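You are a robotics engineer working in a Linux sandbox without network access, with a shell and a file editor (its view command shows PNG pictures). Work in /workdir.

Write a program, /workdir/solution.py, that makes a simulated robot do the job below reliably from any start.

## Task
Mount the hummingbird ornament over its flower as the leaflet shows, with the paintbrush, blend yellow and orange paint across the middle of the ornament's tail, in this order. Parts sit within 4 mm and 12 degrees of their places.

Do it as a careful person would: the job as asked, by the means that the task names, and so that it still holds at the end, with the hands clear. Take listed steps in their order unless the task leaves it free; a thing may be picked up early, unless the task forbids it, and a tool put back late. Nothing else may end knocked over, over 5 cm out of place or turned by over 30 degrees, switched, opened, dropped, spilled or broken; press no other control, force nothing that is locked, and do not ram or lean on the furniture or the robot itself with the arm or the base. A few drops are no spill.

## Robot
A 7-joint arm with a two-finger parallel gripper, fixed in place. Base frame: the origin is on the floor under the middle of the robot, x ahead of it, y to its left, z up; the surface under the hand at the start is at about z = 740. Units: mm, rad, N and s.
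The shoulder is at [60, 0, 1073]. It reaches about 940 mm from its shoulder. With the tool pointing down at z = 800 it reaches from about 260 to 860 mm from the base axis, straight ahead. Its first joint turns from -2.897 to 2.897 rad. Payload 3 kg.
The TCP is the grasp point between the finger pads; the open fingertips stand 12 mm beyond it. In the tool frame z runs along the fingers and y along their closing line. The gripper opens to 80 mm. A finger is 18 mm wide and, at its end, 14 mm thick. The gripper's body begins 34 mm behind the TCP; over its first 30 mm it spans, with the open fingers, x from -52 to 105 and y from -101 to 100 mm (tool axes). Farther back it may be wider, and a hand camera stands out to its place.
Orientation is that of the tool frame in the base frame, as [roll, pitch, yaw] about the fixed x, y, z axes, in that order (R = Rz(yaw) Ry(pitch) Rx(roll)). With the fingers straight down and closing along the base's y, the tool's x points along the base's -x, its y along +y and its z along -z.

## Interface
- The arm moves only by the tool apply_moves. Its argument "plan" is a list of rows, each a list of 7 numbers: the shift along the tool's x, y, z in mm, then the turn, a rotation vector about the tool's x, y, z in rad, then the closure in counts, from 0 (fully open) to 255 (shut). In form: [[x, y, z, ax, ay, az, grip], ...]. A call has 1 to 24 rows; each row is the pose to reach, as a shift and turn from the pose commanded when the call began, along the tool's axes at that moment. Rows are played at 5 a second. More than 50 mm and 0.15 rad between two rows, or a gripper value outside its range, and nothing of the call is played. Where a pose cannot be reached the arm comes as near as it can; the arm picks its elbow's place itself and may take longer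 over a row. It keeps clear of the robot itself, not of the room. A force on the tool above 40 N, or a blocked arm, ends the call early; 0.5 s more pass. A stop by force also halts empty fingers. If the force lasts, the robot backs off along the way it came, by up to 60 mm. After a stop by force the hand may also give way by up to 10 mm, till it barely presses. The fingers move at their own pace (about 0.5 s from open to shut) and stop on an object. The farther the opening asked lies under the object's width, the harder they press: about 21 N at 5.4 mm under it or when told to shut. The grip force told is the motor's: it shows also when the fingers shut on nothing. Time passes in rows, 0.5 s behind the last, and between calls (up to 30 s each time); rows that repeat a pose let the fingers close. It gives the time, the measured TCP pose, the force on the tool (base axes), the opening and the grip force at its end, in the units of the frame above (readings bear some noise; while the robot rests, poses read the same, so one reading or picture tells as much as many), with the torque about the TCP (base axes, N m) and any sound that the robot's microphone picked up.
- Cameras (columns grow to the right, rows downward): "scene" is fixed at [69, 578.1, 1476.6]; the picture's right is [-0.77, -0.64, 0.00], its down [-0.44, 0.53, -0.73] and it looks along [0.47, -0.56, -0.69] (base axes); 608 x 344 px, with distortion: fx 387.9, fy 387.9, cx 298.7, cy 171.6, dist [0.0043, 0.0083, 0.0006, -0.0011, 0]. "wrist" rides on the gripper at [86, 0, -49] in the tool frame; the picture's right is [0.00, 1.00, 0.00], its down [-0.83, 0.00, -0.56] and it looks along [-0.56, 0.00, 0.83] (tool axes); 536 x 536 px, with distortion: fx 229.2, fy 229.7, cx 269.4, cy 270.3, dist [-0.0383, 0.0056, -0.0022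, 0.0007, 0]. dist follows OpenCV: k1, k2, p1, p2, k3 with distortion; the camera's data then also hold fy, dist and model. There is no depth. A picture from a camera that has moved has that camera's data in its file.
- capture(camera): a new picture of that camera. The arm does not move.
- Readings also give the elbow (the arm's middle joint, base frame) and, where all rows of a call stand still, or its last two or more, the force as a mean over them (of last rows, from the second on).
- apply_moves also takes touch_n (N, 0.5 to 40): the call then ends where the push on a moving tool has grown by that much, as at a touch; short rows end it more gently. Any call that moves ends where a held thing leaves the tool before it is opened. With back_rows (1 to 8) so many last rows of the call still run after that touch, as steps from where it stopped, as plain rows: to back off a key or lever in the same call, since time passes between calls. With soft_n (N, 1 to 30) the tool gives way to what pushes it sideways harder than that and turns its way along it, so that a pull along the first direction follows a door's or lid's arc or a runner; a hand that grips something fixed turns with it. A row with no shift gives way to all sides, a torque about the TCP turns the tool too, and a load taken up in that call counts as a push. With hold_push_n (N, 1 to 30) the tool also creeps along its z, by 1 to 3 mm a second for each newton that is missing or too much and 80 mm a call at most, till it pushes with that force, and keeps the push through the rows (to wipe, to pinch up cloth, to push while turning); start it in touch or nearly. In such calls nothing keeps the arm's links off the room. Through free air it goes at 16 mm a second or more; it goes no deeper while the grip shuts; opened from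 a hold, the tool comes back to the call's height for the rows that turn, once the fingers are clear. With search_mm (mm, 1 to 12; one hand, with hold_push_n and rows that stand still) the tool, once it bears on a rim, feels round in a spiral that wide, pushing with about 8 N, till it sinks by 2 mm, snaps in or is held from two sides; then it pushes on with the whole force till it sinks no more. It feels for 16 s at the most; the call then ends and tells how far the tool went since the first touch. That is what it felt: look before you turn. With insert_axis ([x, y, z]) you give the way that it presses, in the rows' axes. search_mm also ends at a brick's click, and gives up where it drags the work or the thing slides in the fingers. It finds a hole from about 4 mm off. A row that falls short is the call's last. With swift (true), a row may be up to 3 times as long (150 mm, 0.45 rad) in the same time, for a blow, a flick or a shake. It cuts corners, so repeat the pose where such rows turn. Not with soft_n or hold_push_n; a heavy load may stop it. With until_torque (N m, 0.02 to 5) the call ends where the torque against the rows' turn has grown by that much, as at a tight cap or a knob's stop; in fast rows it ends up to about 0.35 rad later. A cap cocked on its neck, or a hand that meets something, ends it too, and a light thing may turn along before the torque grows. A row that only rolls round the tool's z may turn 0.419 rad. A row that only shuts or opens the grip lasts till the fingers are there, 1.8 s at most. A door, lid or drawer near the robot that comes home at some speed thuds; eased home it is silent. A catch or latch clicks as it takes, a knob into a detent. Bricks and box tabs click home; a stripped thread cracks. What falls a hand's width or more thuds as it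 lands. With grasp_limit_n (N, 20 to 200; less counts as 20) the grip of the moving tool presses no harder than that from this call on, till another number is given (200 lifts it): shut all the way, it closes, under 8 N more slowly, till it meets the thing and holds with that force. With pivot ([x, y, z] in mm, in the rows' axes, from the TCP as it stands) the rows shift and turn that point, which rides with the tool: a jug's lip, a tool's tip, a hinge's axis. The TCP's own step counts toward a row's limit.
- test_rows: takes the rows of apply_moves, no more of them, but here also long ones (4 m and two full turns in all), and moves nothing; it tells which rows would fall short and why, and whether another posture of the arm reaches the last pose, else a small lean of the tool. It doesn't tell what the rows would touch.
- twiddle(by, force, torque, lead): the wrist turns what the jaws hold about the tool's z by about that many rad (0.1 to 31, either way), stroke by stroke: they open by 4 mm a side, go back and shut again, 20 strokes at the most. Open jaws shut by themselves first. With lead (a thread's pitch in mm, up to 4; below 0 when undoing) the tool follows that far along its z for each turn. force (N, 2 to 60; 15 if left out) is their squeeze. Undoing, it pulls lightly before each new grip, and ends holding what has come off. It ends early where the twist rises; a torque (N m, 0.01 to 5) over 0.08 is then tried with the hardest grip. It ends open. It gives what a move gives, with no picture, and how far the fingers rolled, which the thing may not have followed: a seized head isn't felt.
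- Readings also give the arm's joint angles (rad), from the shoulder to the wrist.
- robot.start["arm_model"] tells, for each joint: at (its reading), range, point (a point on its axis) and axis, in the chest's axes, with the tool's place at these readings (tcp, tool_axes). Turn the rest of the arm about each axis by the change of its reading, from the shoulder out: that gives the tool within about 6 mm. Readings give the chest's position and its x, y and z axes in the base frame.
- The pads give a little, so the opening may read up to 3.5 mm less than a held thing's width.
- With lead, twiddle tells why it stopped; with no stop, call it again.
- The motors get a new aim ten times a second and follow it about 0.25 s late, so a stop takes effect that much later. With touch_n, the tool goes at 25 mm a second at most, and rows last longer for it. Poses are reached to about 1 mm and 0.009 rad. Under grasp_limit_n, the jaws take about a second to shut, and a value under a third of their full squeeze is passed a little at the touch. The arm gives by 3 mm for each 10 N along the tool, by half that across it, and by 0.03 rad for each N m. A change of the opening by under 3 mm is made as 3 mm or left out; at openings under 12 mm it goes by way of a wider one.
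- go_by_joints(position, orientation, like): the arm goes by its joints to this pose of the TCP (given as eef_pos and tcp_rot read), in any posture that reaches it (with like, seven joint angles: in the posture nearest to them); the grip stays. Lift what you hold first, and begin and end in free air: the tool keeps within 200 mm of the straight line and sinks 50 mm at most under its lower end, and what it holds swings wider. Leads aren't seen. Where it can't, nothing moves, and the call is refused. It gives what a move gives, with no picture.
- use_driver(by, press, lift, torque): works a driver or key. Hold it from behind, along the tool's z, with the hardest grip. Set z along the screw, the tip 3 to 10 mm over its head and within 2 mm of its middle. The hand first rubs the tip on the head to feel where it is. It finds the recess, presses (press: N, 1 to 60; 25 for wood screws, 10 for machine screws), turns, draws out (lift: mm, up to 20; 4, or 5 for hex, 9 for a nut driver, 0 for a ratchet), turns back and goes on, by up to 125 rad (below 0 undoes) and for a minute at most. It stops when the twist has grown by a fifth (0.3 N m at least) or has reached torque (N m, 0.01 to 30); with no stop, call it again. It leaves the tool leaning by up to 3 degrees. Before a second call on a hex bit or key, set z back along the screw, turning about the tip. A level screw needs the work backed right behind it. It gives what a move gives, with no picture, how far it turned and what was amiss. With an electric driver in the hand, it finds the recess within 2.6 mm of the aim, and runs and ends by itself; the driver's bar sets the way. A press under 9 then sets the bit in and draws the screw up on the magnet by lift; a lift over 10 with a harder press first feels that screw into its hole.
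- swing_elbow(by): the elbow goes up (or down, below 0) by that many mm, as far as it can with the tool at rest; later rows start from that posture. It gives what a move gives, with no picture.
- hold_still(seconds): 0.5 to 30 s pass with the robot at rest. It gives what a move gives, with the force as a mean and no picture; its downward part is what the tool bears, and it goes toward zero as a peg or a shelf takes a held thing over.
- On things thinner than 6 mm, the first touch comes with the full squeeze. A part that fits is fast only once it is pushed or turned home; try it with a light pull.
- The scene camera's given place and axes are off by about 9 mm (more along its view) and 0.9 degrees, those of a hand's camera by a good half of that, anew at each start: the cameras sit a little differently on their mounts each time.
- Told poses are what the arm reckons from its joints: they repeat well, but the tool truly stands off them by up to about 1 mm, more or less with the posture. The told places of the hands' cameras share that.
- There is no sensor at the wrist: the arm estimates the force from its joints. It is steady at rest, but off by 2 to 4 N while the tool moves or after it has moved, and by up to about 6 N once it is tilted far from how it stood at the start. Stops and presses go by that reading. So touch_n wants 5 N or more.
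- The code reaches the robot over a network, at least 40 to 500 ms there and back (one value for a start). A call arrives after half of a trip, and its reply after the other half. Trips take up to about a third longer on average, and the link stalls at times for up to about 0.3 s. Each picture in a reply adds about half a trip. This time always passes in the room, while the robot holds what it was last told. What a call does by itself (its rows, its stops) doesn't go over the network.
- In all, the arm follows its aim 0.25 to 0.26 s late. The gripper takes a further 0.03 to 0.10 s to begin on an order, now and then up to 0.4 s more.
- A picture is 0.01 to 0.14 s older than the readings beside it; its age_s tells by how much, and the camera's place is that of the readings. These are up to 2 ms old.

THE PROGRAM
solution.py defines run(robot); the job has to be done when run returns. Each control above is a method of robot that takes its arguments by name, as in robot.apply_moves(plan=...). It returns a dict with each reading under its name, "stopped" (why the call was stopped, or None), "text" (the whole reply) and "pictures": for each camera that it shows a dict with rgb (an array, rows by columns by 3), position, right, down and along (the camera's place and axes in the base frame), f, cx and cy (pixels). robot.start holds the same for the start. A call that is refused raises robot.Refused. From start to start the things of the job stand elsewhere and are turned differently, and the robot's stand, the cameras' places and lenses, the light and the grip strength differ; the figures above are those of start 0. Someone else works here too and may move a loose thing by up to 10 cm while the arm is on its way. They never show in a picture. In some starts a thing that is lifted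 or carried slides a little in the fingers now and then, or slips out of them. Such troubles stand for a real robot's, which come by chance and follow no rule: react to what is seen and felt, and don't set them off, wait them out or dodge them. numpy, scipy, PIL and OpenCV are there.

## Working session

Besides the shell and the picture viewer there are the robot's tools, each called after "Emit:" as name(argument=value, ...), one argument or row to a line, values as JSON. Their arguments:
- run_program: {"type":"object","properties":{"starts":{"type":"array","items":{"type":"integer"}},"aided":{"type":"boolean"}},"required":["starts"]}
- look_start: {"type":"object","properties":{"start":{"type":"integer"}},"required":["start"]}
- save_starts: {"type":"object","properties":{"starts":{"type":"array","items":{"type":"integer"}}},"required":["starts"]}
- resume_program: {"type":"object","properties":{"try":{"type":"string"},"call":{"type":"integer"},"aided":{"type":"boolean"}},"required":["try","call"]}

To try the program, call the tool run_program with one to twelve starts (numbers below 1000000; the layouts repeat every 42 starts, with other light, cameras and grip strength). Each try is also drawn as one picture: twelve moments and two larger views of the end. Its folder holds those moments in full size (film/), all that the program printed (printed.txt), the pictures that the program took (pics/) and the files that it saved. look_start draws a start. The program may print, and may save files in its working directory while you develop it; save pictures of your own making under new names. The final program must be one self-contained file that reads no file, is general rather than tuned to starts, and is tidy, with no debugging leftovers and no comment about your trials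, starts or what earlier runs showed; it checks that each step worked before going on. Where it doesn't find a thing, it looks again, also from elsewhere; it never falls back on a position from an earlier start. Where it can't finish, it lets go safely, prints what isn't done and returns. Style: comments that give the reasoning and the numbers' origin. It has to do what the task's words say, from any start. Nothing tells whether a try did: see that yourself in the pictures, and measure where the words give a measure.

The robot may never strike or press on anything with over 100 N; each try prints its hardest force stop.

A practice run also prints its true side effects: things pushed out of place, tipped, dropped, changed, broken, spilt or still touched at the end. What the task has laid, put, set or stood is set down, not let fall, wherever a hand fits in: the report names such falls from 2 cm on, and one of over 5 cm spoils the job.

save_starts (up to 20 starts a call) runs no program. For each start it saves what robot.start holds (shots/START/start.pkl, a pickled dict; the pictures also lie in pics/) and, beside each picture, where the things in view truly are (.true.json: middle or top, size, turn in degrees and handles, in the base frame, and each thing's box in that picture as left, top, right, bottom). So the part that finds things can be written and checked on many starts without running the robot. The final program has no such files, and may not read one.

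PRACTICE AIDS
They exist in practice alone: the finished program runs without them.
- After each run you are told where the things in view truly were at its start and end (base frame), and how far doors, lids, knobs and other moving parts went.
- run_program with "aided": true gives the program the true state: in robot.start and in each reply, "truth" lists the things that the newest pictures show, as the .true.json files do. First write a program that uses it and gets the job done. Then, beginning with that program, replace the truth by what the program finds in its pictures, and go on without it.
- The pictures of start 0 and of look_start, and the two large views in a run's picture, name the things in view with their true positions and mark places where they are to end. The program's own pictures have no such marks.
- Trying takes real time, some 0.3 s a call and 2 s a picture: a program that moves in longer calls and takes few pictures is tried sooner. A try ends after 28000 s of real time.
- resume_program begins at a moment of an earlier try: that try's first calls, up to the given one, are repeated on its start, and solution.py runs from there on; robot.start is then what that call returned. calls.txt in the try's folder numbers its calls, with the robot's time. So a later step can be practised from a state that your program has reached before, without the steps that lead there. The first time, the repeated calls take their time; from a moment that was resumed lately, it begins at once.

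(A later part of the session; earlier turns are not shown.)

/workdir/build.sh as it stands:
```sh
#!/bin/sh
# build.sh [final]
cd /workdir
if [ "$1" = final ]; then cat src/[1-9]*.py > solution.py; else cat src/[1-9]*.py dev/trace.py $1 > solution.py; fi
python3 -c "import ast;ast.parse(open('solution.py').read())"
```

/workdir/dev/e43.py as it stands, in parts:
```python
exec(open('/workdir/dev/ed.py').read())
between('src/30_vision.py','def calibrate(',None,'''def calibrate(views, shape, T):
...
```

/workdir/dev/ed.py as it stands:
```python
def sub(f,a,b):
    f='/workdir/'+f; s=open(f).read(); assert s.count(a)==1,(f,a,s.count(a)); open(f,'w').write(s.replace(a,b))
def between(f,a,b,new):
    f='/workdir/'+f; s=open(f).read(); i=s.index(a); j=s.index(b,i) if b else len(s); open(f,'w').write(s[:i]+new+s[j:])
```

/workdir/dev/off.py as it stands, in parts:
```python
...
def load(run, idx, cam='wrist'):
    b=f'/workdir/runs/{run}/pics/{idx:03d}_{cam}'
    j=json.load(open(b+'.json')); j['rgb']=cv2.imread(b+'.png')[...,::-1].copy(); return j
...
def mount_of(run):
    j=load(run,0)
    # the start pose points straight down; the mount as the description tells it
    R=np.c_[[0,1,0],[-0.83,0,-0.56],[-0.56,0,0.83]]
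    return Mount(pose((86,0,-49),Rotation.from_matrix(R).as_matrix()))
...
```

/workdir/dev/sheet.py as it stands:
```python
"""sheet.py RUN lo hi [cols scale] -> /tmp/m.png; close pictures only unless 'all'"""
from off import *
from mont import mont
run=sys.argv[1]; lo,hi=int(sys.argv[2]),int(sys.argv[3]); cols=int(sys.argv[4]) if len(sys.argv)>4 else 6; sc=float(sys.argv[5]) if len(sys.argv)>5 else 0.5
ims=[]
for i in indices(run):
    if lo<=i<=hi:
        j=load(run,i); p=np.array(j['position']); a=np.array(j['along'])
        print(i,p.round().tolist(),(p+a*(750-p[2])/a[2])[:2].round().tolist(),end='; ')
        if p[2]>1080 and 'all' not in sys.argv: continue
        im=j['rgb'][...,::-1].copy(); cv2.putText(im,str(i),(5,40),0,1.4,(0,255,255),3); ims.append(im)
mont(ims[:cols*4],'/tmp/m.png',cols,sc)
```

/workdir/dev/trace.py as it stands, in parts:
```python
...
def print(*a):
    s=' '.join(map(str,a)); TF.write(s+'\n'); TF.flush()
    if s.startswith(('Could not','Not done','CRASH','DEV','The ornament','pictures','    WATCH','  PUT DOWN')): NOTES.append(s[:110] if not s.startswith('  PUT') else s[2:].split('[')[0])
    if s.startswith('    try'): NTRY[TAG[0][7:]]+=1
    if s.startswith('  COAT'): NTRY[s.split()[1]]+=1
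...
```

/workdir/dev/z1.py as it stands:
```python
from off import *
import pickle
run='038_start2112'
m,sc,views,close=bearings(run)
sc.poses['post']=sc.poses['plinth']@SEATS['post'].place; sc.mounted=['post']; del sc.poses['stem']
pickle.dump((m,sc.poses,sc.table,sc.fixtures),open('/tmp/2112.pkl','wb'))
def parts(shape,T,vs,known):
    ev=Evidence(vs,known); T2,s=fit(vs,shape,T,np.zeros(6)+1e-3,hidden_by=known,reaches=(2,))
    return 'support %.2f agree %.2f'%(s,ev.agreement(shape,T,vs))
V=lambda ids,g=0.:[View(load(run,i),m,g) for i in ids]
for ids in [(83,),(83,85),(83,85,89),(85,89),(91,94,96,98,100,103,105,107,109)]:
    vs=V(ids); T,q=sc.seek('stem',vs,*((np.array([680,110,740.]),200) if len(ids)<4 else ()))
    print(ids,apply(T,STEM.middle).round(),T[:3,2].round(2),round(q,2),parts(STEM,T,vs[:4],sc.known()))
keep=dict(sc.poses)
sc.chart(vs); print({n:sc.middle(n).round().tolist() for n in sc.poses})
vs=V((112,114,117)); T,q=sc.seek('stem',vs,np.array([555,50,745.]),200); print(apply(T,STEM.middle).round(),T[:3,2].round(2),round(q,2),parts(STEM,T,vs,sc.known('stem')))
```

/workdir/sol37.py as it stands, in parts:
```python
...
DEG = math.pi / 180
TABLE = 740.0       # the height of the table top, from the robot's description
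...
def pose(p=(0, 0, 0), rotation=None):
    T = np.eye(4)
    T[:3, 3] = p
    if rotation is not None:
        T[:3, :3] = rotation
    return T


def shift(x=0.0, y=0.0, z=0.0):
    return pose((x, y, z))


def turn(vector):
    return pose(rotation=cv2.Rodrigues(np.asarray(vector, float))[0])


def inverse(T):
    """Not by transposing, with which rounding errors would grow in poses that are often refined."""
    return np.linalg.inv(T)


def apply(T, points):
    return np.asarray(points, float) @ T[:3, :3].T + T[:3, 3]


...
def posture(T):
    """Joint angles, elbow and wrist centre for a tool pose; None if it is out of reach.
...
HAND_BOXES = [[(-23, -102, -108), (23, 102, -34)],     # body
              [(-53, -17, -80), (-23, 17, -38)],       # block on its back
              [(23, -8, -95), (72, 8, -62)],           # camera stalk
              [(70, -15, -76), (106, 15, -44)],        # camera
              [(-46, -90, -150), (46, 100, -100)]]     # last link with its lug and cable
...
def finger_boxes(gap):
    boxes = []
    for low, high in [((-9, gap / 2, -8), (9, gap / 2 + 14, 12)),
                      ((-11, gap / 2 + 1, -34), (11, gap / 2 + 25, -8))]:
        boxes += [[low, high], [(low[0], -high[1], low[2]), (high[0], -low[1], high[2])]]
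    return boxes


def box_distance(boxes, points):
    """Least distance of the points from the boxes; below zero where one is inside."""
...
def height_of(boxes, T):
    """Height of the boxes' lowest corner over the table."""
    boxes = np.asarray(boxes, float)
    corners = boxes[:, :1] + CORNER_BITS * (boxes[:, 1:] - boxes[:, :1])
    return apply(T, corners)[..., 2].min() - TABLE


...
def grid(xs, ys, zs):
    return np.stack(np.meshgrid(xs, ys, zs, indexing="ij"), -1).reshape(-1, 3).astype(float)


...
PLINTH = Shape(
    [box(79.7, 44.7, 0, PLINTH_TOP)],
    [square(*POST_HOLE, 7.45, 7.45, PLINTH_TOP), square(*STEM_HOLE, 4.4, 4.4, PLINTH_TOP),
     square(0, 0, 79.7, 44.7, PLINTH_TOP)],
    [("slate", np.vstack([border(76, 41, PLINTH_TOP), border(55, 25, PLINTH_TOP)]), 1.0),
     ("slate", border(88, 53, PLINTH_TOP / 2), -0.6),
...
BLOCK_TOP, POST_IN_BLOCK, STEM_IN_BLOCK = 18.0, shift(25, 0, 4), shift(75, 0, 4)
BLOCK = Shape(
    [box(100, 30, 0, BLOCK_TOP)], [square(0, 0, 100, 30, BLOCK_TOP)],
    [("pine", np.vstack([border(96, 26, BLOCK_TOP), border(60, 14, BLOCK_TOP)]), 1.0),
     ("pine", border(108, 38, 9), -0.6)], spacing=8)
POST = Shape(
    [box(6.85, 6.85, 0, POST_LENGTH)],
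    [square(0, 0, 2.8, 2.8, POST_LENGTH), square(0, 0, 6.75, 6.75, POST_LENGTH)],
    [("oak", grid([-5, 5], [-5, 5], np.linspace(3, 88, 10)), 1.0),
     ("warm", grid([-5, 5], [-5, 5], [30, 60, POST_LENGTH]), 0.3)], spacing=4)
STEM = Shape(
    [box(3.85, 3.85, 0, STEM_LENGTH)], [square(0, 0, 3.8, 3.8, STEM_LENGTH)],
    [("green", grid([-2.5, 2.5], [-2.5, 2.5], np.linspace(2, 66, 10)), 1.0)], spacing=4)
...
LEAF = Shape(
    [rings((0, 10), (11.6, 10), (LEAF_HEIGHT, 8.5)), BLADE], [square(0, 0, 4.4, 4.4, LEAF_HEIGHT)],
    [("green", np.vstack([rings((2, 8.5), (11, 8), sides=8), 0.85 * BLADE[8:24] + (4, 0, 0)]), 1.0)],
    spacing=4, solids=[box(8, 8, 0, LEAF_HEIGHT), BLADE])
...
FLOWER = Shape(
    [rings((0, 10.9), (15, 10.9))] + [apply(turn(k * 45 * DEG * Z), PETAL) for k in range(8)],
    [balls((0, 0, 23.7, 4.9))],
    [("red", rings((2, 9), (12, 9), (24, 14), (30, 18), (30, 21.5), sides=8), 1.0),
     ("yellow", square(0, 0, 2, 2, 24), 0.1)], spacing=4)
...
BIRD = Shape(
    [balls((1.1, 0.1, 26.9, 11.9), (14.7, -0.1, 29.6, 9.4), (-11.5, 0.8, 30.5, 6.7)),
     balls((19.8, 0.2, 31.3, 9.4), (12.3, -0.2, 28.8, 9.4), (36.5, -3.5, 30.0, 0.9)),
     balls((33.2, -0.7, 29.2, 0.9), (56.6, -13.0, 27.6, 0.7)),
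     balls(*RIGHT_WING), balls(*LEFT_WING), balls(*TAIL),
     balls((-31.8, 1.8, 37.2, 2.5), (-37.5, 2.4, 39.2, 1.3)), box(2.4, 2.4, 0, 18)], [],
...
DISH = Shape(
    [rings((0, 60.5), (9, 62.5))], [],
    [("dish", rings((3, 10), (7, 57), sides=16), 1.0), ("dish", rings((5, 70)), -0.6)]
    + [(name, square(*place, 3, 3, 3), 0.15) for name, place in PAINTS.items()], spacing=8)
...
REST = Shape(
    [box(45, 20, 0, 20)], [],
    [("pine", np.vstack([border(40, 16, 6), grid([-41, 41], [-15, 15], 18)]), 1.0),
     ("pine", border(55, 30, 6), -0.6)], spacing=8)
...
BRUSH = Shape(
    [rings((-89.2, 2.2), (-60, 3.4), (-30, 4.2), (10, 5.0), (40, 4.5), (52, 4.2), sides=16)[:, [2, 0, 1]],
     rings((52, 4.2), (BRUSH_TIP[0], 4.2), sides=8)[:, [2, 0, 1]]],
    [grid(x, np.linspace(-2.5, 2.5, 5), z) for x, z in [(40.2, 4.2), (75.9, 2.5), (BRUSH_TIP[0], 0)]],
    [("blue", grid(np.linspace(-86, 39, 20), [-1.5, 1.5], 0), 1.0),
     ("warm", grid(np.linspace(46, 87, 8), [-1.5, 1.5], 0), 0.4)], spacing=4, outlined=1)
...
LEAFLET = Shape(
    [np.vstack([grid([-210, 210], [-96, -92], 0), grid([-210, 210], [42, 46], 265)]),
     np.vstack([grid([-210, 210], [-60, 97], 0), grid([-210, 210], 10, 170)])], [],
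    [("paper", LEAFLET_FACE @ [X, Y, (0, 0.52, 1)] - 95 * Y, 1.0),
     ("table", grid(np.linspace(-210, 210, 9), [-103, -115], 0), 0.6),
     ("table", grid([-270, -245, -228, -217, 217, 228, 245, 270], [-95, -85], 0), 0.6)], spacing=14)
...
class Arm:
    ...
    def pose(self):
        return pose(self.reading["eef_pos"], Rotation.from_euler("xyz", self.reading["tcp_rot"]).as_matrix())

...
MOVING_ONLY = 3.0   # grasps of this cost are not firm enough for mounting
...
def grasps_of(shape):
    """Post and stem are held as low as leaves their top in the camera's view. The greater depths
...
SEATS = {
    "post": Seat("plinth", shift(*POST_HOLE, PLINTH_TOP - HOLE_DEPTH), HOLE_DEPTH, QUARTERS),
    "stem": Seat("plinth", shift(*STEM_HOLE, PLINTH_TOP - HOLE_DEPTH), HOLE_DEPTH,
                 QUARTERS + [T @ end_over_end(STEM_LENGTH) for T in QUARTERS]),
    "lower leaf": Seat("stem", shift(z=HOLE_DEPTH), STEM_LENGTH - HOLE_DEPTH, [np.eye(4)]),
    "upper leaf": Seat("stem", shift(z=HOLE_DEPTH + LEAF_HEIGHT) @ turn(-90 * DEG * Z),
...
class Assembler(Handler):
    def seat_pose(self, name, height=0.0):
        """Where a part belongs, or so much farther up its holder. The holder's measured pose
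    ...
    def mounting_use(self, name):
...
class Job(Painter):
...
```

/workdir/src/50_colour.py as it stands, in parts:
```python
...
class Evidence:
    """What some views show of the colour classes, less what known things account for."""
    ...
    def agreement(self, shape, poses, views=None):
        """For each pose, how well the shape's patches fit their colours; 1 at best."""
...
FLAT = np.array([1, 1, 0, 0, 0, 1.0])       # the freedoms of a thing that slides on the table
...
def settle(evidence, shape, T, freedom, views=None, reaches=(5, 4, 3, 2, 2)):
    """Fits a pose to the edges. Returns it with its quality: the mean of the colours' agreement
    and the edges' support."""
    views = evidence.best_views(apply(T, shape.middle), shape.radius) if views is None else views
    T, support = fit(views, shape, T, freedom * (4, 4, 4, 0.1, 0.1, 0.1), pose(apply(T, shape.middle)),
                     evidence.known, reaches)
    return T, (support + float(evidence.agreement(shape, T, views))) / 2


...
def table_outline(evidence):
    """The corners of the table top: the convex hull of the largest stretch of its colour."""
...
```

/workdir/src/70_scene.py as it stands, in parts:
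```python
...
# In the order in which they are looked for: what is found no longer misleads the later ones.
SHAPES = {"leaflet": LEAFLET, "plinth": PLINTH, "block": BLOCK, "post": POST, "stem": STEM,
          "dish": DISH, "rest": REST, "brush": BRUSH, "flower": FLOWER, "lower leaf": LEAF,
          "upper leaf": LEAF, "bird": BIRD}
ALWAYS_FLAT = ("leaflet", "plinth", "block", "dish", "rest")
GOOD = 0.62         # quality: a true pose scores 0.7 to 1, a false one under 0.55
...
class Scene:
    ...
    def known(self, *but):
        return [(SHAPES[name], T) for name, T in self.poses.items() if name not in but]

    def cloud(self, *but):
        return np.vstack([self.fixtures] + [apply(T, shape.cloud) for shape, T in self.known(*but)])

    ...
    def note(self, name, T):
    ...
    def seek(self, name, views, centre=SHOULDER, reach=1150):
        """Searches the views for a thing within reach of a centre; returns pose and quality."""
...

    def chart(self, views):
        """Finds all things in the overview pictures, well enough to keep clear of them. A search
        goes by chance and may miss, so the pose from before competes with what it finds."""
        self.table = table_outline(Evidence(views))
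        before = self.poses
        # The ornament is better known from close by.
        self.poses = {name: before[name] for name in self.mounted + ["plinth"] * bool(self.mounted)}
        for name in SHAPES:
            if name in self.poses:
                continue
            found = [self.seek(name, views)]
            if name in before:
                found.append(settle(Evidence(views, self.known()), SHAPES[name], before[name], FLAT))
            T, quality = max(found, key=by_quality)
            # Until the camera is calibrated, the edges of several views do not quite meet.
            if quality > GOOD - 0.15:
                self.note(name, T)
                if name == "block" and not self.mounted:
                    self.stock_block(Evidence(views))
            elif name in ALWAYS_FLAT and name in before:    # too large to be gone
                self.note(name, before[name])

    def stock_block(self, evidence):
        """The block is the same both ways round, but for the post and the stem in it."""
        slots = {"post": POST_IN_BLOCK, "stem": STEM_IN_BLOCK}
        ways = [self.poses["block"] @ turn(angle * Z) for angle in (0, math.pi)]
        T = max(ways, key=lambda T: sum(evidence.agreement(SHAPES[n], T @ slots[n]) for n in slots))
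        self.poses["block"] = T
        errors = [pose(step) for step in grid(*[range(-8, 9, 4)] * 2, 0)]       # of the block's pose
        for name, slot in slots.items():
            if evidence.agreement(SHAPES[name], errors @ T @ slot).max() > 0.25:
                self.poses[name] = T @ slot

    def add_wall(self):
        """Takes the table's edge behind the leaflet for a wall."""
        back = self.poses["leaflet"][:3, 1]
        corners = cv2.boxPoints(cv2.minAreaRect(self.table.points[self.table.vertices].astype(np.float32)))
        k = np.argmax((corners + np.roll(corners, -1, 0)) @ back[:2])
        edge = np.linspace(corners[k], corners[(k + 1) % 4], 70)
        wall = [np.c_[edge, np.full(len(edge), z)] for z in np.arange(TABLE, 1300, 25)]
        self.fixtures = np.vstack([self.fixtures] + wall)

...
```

```bash
cd /workdir && python - <<'E'
exec(open('dev/ed.py').read())
between('src/70_scene.py','SHAPES = {','ALWAYS_FLAT','''SHAPES = {"leaflet": LEAFLET, "plinth": PLINTH, "block": BLOCK, "post": POST, "dish": DISH,
          "rest": REST, "brush": BRUSH, "flower": FLOWER, "lower leaf": LEAF, "upper leaf": LEAF,
          "stem": STEM, "bird": BIRD}
''')
between('src/70_scene.py','    def chart(self, views):','    def add_wall','''    def chart(self, views):
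        """Finds all things in the overview pictures, well enough to keep clear of them. What they
        bear out of the chart so far stays, as does the ornament, which is known from close by."""
        self.table = table_outline(Evidence(views))
        ornament = self.mounted + ["plinth"] * bool(self.mounted)
        earlier = {name: (T, 1.0) if name in ornament else
                   settle(Evidence(views, self.known(name)), SHAPES[name], T, FLAT)
                   for name, T in self.poses.items()}
        self.poses = {name: T for name, (T, quality) in earlier.items() if quality > GOOD + 0.1}
        for name in SHAPES:
            if name not in self.poses:
                T, quality = max(self.seek(name, views), earlier.get(name, (None, 0.0)), key=by_quality)
                # Until the camera is calibrated, the edges of several views do not quite meet.
                if quality > GOOD - 0.15:
                    self.note(name, T)
                elif name in ALWAYS_FLAT and name in earlier:       # too large to be gone
                    self.note(name, earlier[name][0])
            if name == "block" and name in self.poses and not self.mounted:
                self.stock_block(Evidence(views))

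    def stock_block(self, evidence):
        """The block is the same both ways round, but for the post and the stem in it."""
        slots = {"post": POST_IN_BLOCK, "stem": STEM_IN_BLOCK}
        ways = [self.poses["block"] @ turn(angle * Z) for angle in (0, math.pi)]
        T = max(ways, key=lambda T: sum(evidence.agreement(SHAPES[n], T @ slots[n]) for n in slots))
        self.poses["block"] = T
        errors = [pose(step) for step in grid(*[range(-8, 9, 4)] * 2, 0)]       # of the block's pose
        for name, slot in slots.items():
            if evidence.agreement(SHAPES[name], errors @ T @ slot).max() > 0.25:
                self.poses.setdefault(name, T @ slot)

''')
sub('src/50_colour.py','''    and the edges' support."""
''','''    and the edges' support, less a penalty for being deeper in the table than a fit can err."""
''')
sub('src/50_colour.py','''    return T, (support + float(evidence.agreement(shape, T, views))) / 2
''','''    sunk = max(0.0, TABLE - 6 - apply(T, shape.corners)[:, 2].min())
    return T, (support + float(evidence.agreement(shape, T, views))) / 2 - sunk / 50
''')
E
./build.sh final; cd dev; python z1.py | cut -c1-600; python sheet.py 038_start2128 100 330 | cut -c1-2500
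```

```text
first {'leaflet': [858.0, 128.0, 872.0], 'plinth': [655.0, 145.0, 750.0], 'block': [645.0, 398.0, 749.0], 'post': [641.0, 373.0, 789.0], 'stem': [633.0, 324.0, 778.0], 'dish': [552.0, -76.0, 744.0], 'rest': [618.0, -177.0, 750.0], 'brush': [553.0, -111.0, 749.0], 'flower': [524.0, 213.0, 755.0], 'lower leaf': [437.0, 415.0, 746.0], 'upper leaf': [552.0, 58.0, 746.0], 'bird': [672.0, 497.0, 781.0]}
second 0.8639407322980481 {'leaflet': [860.0, 125.0, 872.0], 'plinth': [659.0, 145.0, 750.0], 'block': [648.0, 400.0, 749.0], 'post': [645.0, 376.0, 789.0], 'stem': [637.0, 326.0, 778.0], 'rest': [618.0, -181.0, 750.0], 'brush': [554.0, -106.0, 749.0], 'lower leaf': [440.0, 415.0, 746.0], 'dish': [554.0, -81.0, 744.0], 'flower': [530.0, 210.0, 755.0], 'upper leaf': [555.0, 48.0, 746.0], 'bird': [670.0, 494.0, 781.0]}
(83,) [700. 122. 774.] [0. 0. 1.] 0.69 support 0.38 agree 0.98
(83, 85) [694. 117. 785.] [ 0.03 -0.06  1.  ] 0.56 support 0.47 agree 0.66
(83, 85, 89) [691.  93. 763.] [-0.02  1.    0.  ] 0.46 support 0.42 agree 0.52
(85, 89) [691.  78. 763.] [-0.03  1.    0.  ] 0.91 support 0.83 agree 0.99
(91, 94, 96, 98, 100, 103, 105, 107, 109) [691.  78. 763.] [-0.04  1.    0.  ] 0.88 support 0.89 agree 0.90
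{'leaflet': [859.0, 125.0, 872.0], 'plinth': [659.0, 145.0, 750.0], 'block': [648.0, 400.0, 749.0], 'post': [661.0, 180.0, 789.0], 'brush': [554.0, -107.0, 749.0], 'lower leaf': [439.0, 416.0, 746.0], 'dish': [554.0, -81.0, 744.0], 'flower': [530.0, 210.0, 755.0], 'upper leaf': [555.0, 47.0, 746.0], 'rest': [620.0, -180.0, 750.0], 'stem': [691.0, 79.0, 763.0], 'bird': [675.0, 498.0, 771.0]}
[691.  78. 763.] [-0.04  1.    0.  ] 0.93 support 0.92 agree 0.93
100 [429.0, 139.0, 862.0] [207.0, 122.0]; 103 [430.0, 138.0, 852.0] [226.0, 122.0]; 106 [430.0, 138.0, 861.0] [208.0, 121.0]; 109 [429.0, 137.0, 853.0] [224.0, 123.0]; 115 [451.0, 140.0, 873.0] [206.0, 121.0]; 119 [599.0, 150.0, 950.0] [633.0, 161.0]; 121 [601.0, 51.0, 912.0] [635.0, 183.0]; 125 [630.0, 161.0, 938.0] [612.0, 162.0]; 127 [602.0, 161.0, 902.0] [586.0, 162.0]; 132 [299.0, 27.0, 963.0] [277.0, 24.0]; 134 [296.0, 63.0, 936.0] [276.0, 62.0]; 136 [296.0, 63.0, 931.0] [277.0, 60.0]; 142 [325.0, 66.0, 938.0] [305.0, 63.0]; 144 [491.0, 123.0, 920.0] [521.0, 131.0]; 146 [493.0, 23.0, 880.0] [519.0, 130.0]; 150 [464.0, 66.0, 863.0] [497.0, 105.0]; 152 [459.0, 60.0, 818.0] [479.0, 83.0]; 157 [231.0, 451.0, 849.0] [276.0, 451.0]; 163 [325.0, 419.0, 919.0] [325.0, 449.0]; 166 [422.0, 394.0, 881.0] [326.0, 449.0]; 169 [305.0, 383.0, 865.0] [305.0, 436.0]; 172 [304.0, 375.0, 822.0] [304.0, 407.0]; 176 [304.0, 377.0, 852.0] [305.0, 423.0]; 182 [299.0, 435.0, 922.0] [325.0, 450.0]; 184 [354.0, 343.0, 884.0] [327.0, 452.0]; 187 [307.0, 384.0, 865.0] [306.0, 436.0]; 189 [306.0, 375.0, 822.0] [306.0, 408.0]; 194 [306.0, 376.0, 852.0] [305.0, 422.0]; 199 [332.0, 420.0, 919.0] [325.0, 449.0]; 201 [433.0, 420.0, 880.0] [329.0, 450.0]; 205 [307.0, 384.0, 866.0] [306.0, 437.0]; 207 [305.0, 376.0, 822.0] [305.0, 408.0]; 211 [305.0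, 376.0, 852.0] [305.0, 421.0]; 217 [295.0, 443.0, 919.0] [324.0, 450.0]; 219 [295.0, 343.0, 880.0] [326.0, 449.0]; 222 [305.0, 384.0, 866.0] [304.0, 436.0]; 224 [305.0, 376.0, 822.0] [305.0, 409.0]; 229 [304.0, 376.0, 852.0] [305.0, 422.0]; 235 [310.0, 424.0, 919.0] [325.0, 450.0]; 237 [381.0, 354.0, 882.0] [327.0, 450.0]; 241 [306.0, 384.0, 866.0] [305.0, 437.0]; 243 [305.0, 376.0, 822.0] [305.0, 408.0]; 247 [305.0, 376.0, 851.0] [305.0, 422.0]; 252 [325.0, 420.0, 919.0] [326.0, 449.0]; 255 [422.0, 394.0, 882.0] [327.0, 450.0]; 258 [305.0, 384.0, 866.0] [305.0, 436.0]; 260 [306.0, 376.0, 822.0] [306.0, 408.0]; 264 [306.0, 377.0, 851.0] [306.0, 423.0]; 270 [298.0, 435.0, 918.0] [324.0, 449.0]; 272 [354.0, 342.0, 881.0] [325.0, 449.0]; 275 [305.0, 385.0, 866.0] [306.0, 437.0]; 277 [304.0, 375.0, 821.0] [304.0, 407.0]; 281 [306.0, 376.0, 851.0] [305.0, 422.0]; 287 [333.0, 422.0, 919.0] [325.0, 449.0]; 289 [435.0, 420.0, 881.0] [329.0, 450.0]; 292 [303.0, 383.0, 865.0] [306.0, 436.0]; 294 [302.0, 376.0, 821.0] [304.0, 408.0]; 298 [304.0, 378.0, 852.0] [305.0, 422.0]; 305 [296.0, 444.0, 919.0] [325.0, 450.0]; 307 [296.0, 342.0, 881.0] [325.0, 4
```

View /workdir/runs/038_start2128/film.png

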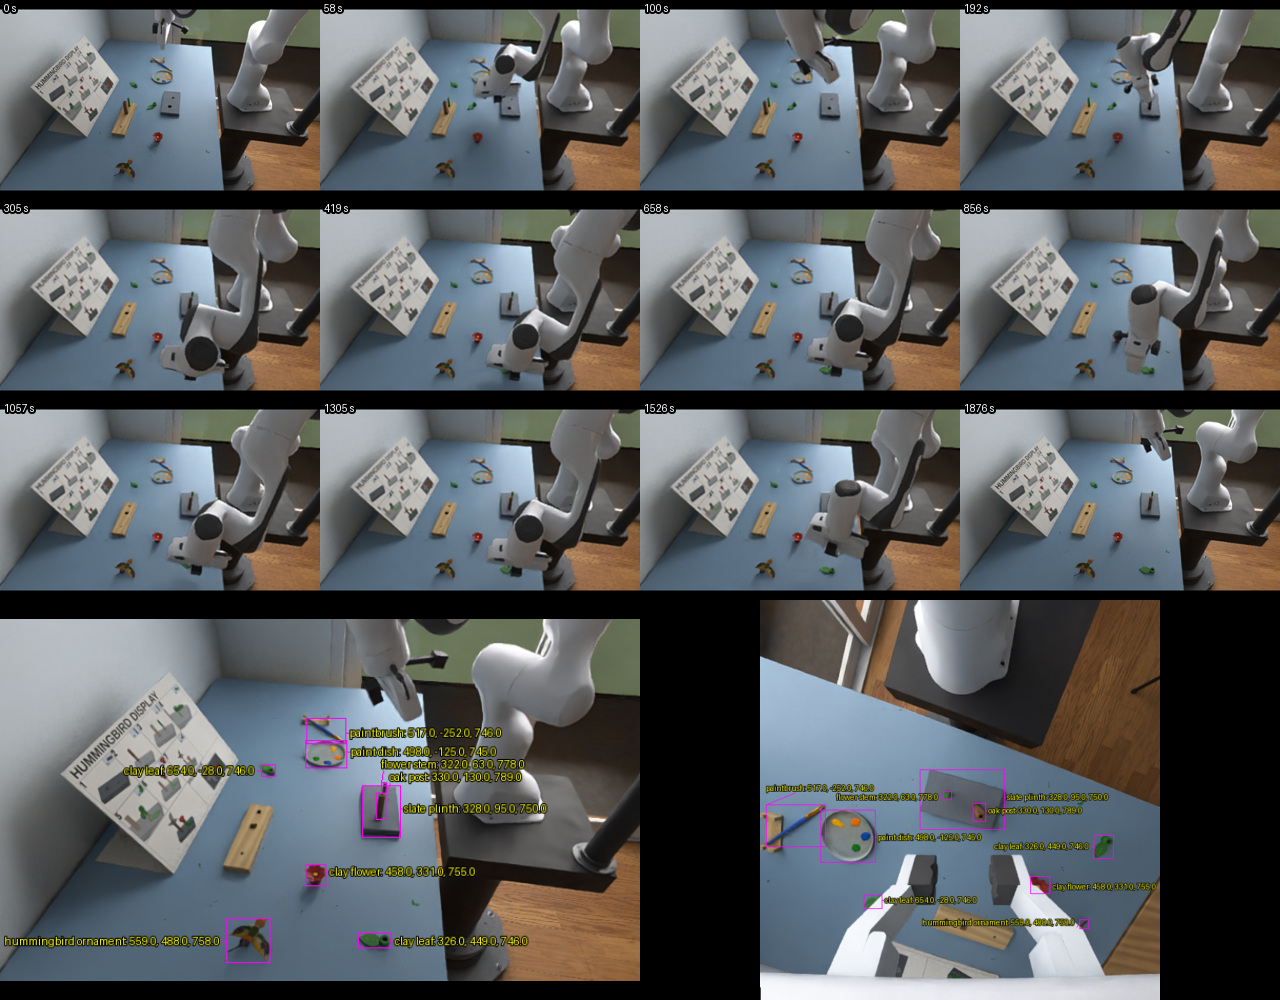

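```bash
cd /workdir/dev && cat > z2.py <<'E'
from off import *
import pickle
class FakeArm:
    pass
def job_for(poses,fixtures,table=None):
    j=Job.__new__(Job); j.arm=FakeArm(); j.arm.mount=mount_of('038_start2128'); j.arm.gap=20.
    j.scene=Scene(np.array([0,0,3000.])); j.scene.poses=dict(poses); j.scene.fixtures=fixtures; j.scene.table=table
    j.held=None; j.brush_home=None; j.failed_reaches=[]; j.moves=collections.Counter()
    return j
if __name__=='__main__':
    P=shift(328,95,740)@turn(-86*DEG*Z)
    j=job_for({'plinth':P},np.array([[0,0,3000.]]))
    for name in SEATS:
        use=j.mounting_use(name); gs=[g for g in grasps_of(SHAPES[name]) if g.cost<MOVING_ONLY]
        costs=np.array([use(g)+g.cost for g in gs]); print(name,len(gs),(costs<10).sum(),np.sort(costs)[:4].round(2))
        if 'leaf' in name:
            pts=j.scene.cloud(name)
            for g in gs:
                T=j.seat_pose(name)@g.tool
                if T[2,2]>0.1: continue
                # room ignoring reach
                local=apply(inverse(T),pts); r=[min(box_distance(HAND_BOXES+finger_boxes(g.opening),apply(inverse(shift(z=e)@T),pts)),height_of(HAND_BOXES,shift(z=e)@T)) for e in (0,6,12)]
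                if max(r)>2:
                    qs=[posture(shift(z=h)@T) for h in (0,40,74)]
                    print('  ',T[:3,2].round(2),T[:3,0].round(2),np.round(r,1),[None if q is None else q[0][[1,3,4,5,6]].round(2).tolist() for q in qs[::2]],round(use(g),1))
        j.scene.poses[name]=j.seat_pose(name)
E
python z2.py | head -90 | cut -c1-200; python - <<'E'
import pickle
s=pickle.load(open('/workdir/shots/28/start.pkl','rb'))
for k,j in enumerate(s['arm_model']['joints'] if isinstance(s['arm_model'],dict) and 'joints' in s['arm_model'] else s['arm_model']): print(j)
E
```

```text
post 840 444 [0.24 0.24 0.24 0.24]
stem 1880 552 [0.97 0.97 0.97 0.97]
lower leaf 237 7 [1.73 1.84 1.99 2.13]
   [-0.01  0.17 -0.98] [-0.07  0.98  0.17] [-4.5  1.   6.9] [None, None] inf
   [-0.01  0.17 -0.98] [-0.07  0.98  0.17] [-2.6  3.   8.9] [None, None] inf
   [-0.01  0.17 -0.98] [-0.07  0.98  0.17] [-0.9  4.9 10.1] [[0.16, 2.9, 1.49, 0.16, 0.45], None] inf
   [-0.01  0.17 -0.98] [-0.07  0.98  0.17] [ 1.3  7.3 10.1] [[0.15, 2.91, 1.46, 0.16, 0.47], None] inf
   [-0.02  0.34 -0.94] [-0.07  0.94  0.34] [-3.2  2.5  8.1] [[0.16, 2.89, 1.53, 0.34, 0.27], None] inf
   [-0.02  0.34 -0.94] [-0.07  0.94  0.34] [-1.2  4.5 10.1] [[0.15, 2.9, 1.52, 0.34, 0.28], None] inf
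   [-0.02  0.34 -0.94] [-0.07  0.94  0.34] [ 0.8  6.5 10.1] [[0.14, 2.9, 1.5, 0.34, 0.29], None] inf
   [-0.02  0.34 -0.94] [-0.07  0.94  0.34] [ 3.3  9.  10.1] [[0.13, 2.91, 1.48, 0.34, 0.31], None] inf
   [-0.03  0.5  -0.87] [-0.06  0.86  0.5 ] [-1.2  4.1  9.9] [[0.17, 2.88, 1.47, 0.53, 0.18], None] inf
   [-0.03  0.5  -0.87] [-0.06  0.86  0.5 ] [ 0.8  6.1 10.1] [[0.16, 2.89, 1.46, 0.53, 0.19], None] inf
   [-0.03  0.5  -0.87] [-0.06  0.86  0.5 ] [ 2.8  8.1 10.1] [[0.15, 2.89, 1.45, 0.53, 0.2], None] inf
   [-0.03  0.5  -0.87] [-0.06  0.86  0.5 ] [ 5.3 10.1 10.1] [[0.14, 2.9, 1.43, 0.53, 0.21], None] inf
   [-0.04  0.64 -0.77] [-0.05  0.76  0.64] [-1.4  3.3  9.2] [[0.21, 2.86, 1.39, 0.71, 0.11], None] inf
   [-0.04  0.64 -0.77] [-0.05  0.76  0.64] [-0.4  4.8 10.1] [[0.21, 2.86, 1.38, 0.71, 0.12], None] inf
   [-0.04  0.64 -0.77] [-0.05  0.76  0.64] [ 1.6  6.7 10.1] [[0.2, 2.86, 1.37, 0.71, 0.12], None] inf
   [-0.04  0.64 -0.77] [-0.05  0.76  0.64] [ 4.1  9.  10.1] [[0.19, 2.86, 1.36, 0.71, 0.13], None] inf
   [-0.05  0.76 -0.64] [-0.04  0.64  0.77] [-0.8  3.8  9.2] [[0.29, 2.81, 1.31, 0.88, 0.05], [-0.04, 2.92, 1.12, 0.96, 0.31]] 1.5
   [-0.05  0.76 -0.64] [-0.04  0.64  0.77] [-0.8  4.3 10.1] [[0.29, 2.81, 1.3, 0.88, 0.06], [-0.05, 2.92, 1.11, 0.97, 0.31]] 1.5
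   [-0.05  0.76 -0.64] [-0.04  0.64  0.77] [ 0.2  5.5 10.1] [[0.28, 2.81, 1.29, 0.89, 0.06], [-0.05, 2.92, 1.1, 0.97, 0.32]] 1.4
   [-0.05  0.76 -0.64] [-0.04  0.64  0.77] [ 2.7  7.6 10.1] [[0.27, 2.81, 1.28, 0.89, 0.07], [-0.06, 2.92, 1.09, 0.98, 0.32]] 1.3
   [-0.06  0.86 -0.5 ] [-0.03  0.5   0.87] [-0.5  4.7 10.1] [[0.39, 2.74, 1.22, 1.05, 0.01], [0.07, 2.86, 1.09, 1.13, 0.21]] 1.3
   [-0.06  0.86 -0.5 ] [-0.03  0.5   0.87] [-0.5  5.  10.1] [[0.38, 2.74, 1.21, 1.05, 0.01], [0.07, 2.86, 1.09, 1.14, 0.22]] 1.3
   [-0.06  0.86 -0.5 ] [-0.03  0.5   0.87] [ 1.3  6.3 10.1] [[0.38, 2.75, 1.2, 1.05, 0.02], [0.07, 2.86, 1.08, 1.14, 0.22]] 1.2
   [ 0.01 -0.17 -0.98] [-0.07  0.98 -0.17] [-2.5 -1.8  3.7] [[0.16, 2.92, -1.24, 0.18, -3.48], None] inf
   [ 0.01 -0.17 -0.98] [-0.07  0.98 -0.17] [-1.9 -0.2  5.7] [[0.15, 2.93, -1.21, 0.19, -3.5], None] inf
   [ 0.01 -0.17 -0.98] [-0.07  0.98 -0.17] [-1.9  2.3  5.9] [[0.13, 2.94, -1.18, 0.19, -3.52], None] inf
   [ 0.  0. -1.] [ 0.07 -1.    0.  ] [-4.5  1.5  6.2] [None, None] inf
   [ 0.  0. -1.] [ 0.07 -1.    0.  ] [-2.5  3.5  6.2] [None, None] inf
   [ 0.  0. -1.] [ 0.07 -1.    0.  ] [-0.5  5.5  6.2] [None, None] inf
   [ 0.  0. -1.] [ 0.07 -1.    0.  ] [2.  6.2 6.2] [None, None] inf
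   [-0.04  0.64 -0.77] [ 0.05 -0.76 -0.64] [-2.2  3.3  9.2] [[0.21, 2.86, 1.39, 0.71, -3.03], None] inf
   [-0.04  0.64 -0.77] [ 0.05 -0.76 -0.64] [-0.7  4.8 10.1] [[0.21, 2.86, 1.38, 0.71, -3.03], None] inf
   [-0.04  0.64 -0.77] [ 0.05 -0.76 -0.64] [ 0.8  6.7 10.1] [[0.2, 2.86, 1.37, 0.71, -3.02], None] inf
   [-0.04  0.64 -0.77] [ 0.05 -0.76 -0.64] [ 2.8  8.8 10.1] [[0.19, 2.86, 1.36, 0.71, -3.01], None] inf
   [-0.03  0.5  -0.87] [ 0.06 -0.86 -0.5 ] [-1.2  4.1  9.9] [[0.17, 2.88, 1.47, 0.53, -2.96], None] inf
   [-0.03  0.5  -0.87] [ 0.06 -0.86 -0.5 ] [ 0.8  6.1 10.1] [[0.16, 2.89, 1.46, 0.53, -2.96], None] inf
   [-0.03  0.5  -0.87] [ 0.06 -0.86 -0.5 ] [ 2.8  8.1 10.1] [[0.15, 2.89, 1.45, 0.53, -2.95], None] inf
   [-0.03  0.5  -0.87] [ 0.06 -0.86 -0.5 ] [ 5.3 10.1 10.1] [[0.14, 2.9, 1.43, 0.53, -2.94], None] inf
   [-0.02  0.34 -0.94] [ 0.07 -0.94 -0.34] [-3.2  2.5  8.1] [[0.16, 2.89, 1.53, 0.34, -2.88], None] inf
   [-0.02  0.34 -0.94] [ 0.07 -0.94 -0.34] [-1.2  4.5 10.1] [[0.15, 2.9, 1.52, 0.34, -2.86], None] inf
   [-0.02  0.34 -0.94] [ 0.07 -0.94 -0.34] [ 0.8  6.5 10.1] [[0.14, 2.9, 1.5, 0.34, -2.85], None] inf
   [-0.02  0.34 -0.94] [ 0.07 -0.94 -0.34] [ 3.3  9.  10.1] [[0.13, 2.91, 1.48, 0.34, -2.83], None] inf
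   [-0.01  0.17 -0.98] [ 0.07 -0.98 -0.17] [-4.5  1.4  7.3] [None, None] inf
   [-0.01  0.17 -0.98] [ 0.07 -0.98 -0.17] [-2.5  3.4  9.3] [None, None] inf
   [-0.01  0.17 -0.98] [ 0.07 -0.98 -0.17] [-0.5  5.4 10.1] [[0.16, 2.9, 1.49, 0.16, -2.69], None] inf
   [-0.01  0.17 -0.98] [ 0.07 -0.98 -0.17] [ 2.   7.9 10.1] [[0.15, 2.91, 1.46, 0.16, -2.67], None] inf
   [ 0.5   0.03 -0.87] [0.86 0.06 0.5 ] [3.8 8.8 9.1] [None, None] inf
   [ 0.5   0.03 -0.87] [-0.86 -0.06 -0.5 ] [3.8 8.8 9.1] [None, None] inf
upper leaf 237 12 [0.96 1.15 1.23 1.43]
   [ 0.  0. -1.] [1.   0.07 0.  ] [-9.5 -3.5  2.5] [None, None] inf
   [ 0.  0. -1.] [1.   0.07 0.  ] [-7. -1.  5.] [None, None] inf
   [ 0.17  0.01 -0.98] [0.98 0.07 0.17] [-7.7 -3.7  2.2] [None, None] inf
   [ 0.17  0.01 -0.98] [0.98 0.07 0.17] [-7.6 -1.7  4.2] [None, None] inf
   [ 0.17  0.01 -0.98] [0.98 0.07 0.17] [-5.1  0.8  6.7] [None, None] inf
   [ 0.34  0.02 -0.94] [0.94 0.07 0.34] [-1.  -1.1  3.1] [None, None] inf
   [ 0.34  0.02 -0.94] [0.94 0.07 0.34] [-0.1 -0.6  5.1] [None, None] inf
   [ 0.34  0.02 -0.94] [0.94 0.07 0.34] [0.9 1.4 7.1] [None, None] inf
   [ 0.34  0.02 -0.94] [0.94 0.07 0.34] [0.9 3.9 9.6] [None, None] inf
   [ 0.5   0.03 -0.87] [0.86 0.06 0.5 ] [4.3 6.1 7.6] [None, None] inf
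   [ 0.5   0.03 -0.87] [0.86 0.06 0.5 ] [4.9 7.  9.5] [None, None] inf
   [ 0.5   0.03 -0.87] [0.86 0.06 0.5 ] [ 6.1  8.3 10.1] [None, None] inf
   [ 0.5   0.03 -0.87] [0.86 0.06 0.5 ] [ 7.8 10.1 10.1] [None, None] inf
   [ 0.64  0.04 -0.77] [0.76 0.05 0.64] [ 4.1  6.4 10.1] [None, None] inf
   [ 0.64  0.04 -0.77] [0.76 0.05 0.64] [ 4.5  7.7 10.1] [None, None] inf
   [ 0.64  0.04 -0.77] [0.76 0.05 0.64] [ 5.3  9.2 10.1] [None, None] inf
   [ 0.64  0.04 -0.77] [0.76 0.05 0.64] [ 6.7 10.1 10.1] [None, None] inf
   [ 0.76  0.05 -0.64] [0.64 0.04 0.77] [ 4.   5.9 10.1] [None, None] inf
   [ 0.76  0.05 -0.64] [0.64 0.04 0.77] [ 4.3  7.1 10.1] [None, None] inf
   [ 0.76  0.05 -0.64] [0.64 0.04 0.77] [ 4.6  8.3 10.1] [None, None] inf
   [ 0.76  0.05 -0.64] [0.64 0.04 0.77] [ 5.9 10.1 10.1] [None, None] inf
   [ 0.86  0.06 -0.5 ] [0.5  0.03 0.87] [ 4.   6.7 10.1] [None, None] inf
   [ 0.86  0.06 -0.5 ] [0.5  0.03 0.87] [ 4.4  7.7 10.1] [None, None] inf
   [ 0.86  0.06 -0.5 ] [0.5  0.03 0.87] [ 5.   9.  10.1] [None, None] inf
   [-0.76 -0.05 -0.64] [ 0.64  0.04 -0.77] [-4.2  0.6  4.4] [[0.38, 2.48, 0.09, 1.15, -3.11], [0.17, 2.51, 0.08, 1.33, -3.09]] 3.5
   [-0.17 -0.01 -0.98] [ 0.98  0.07 -0.17] [-9.6 -3.7  2.2] [None, None] inf
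   [ 0.  0. -1.] [-1.   -0.07  0.  ] [-9.5 -3.5  2.5] [None, None] inf
   [ 0.  0. -1.] [-1.   -0.07  0.  ] [-7. -1.  5.] [None, None] inf
   [-0.17 -0.01 -0.98] [-0.98 -0.07  0.17] [-9.6 -3.7  2.2] [None, None] inf
   [-0.76 -0.05 -0.64] [-0.64 -0.04  0.77] [0.9 0.6 4.4] [[0.38, 2.48, 0.09, 1.15, 0.03], [0.17, 2.51, 0.08, 1.33, 0.05]] 1.1
   [-0.86 -0.06 -0.5 ] [-0.5  -0.03  0.87] [3.5 2.9 3.1] [[0.5, 2.36, 0.09, 1.32, 0.03], [0.3, 2.41, 0.09, 1.48, 0.04]] 0.8
   [-0.86 -0.06 -0.5 ] [-0.5  -0.03  0.87] [4.  4.7 4.6] [[0.5, 2.36, 0.09, 1.33, 0.03], [0.3, 2.4, 0.09, 1.48, 0.04]] 0.7
   [-0.86 -0.06 -0.5 ] [-0.5  -0.03  0.87] [4.4 6.3 6.4] [[0.5, 2.35, 0.09, 1.33, 0.03], [0.3, 2.4, 0.09, 1.49, 0.04]] 0.7
   [-0.86 -0.06 -0.5 ] [-0.5  -0.03  0.87] [5.  8.6 8.7] [[0.5, 2.35, 0.09, 1.34, 0.03], [0.3, 2.39, 0.09, 1.5, 0.04]] 0.7
   [-0.94 -0.07 -0.34] [-0.34 -0.02  0.94] [3.6 5.6 7.7] [[0.62, 2.24, 0.09, 1.5, 0.03], [0.42, 2.3, 0.09, 1.64, 0.04]] 1.0
   [-0.94 -0.07 -0.34] [-0.34 -0.02  0.94] [4.  6.8 9.7] [[0.62, 2.23, 0.09, 1.51, 0.03], [0.43, 2.29, 0.09, 1.65, 0.04]] 0.9
   [-0.94 -0.07 -0.34] [-0.34 -0.02  0.94] [ 4.1  7.3 10.1] [[0.62, 2.23, 0.09, 1.51, 0.03], [0.43, 2.28, 0.09, 1.65, 0.04]] 0.9
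   [-0.94 -0.07 -0.34] [-0.34 -0.02  0.94] [ 4.5  8.2 10.1] [[0.62, 2.22, 0.09, 1.52, 0.03], [0.43, 2.28, 0.09, 1.66, 0.04]] 0.9
at
range
point
axis
slides
tcp
tool_axes
```

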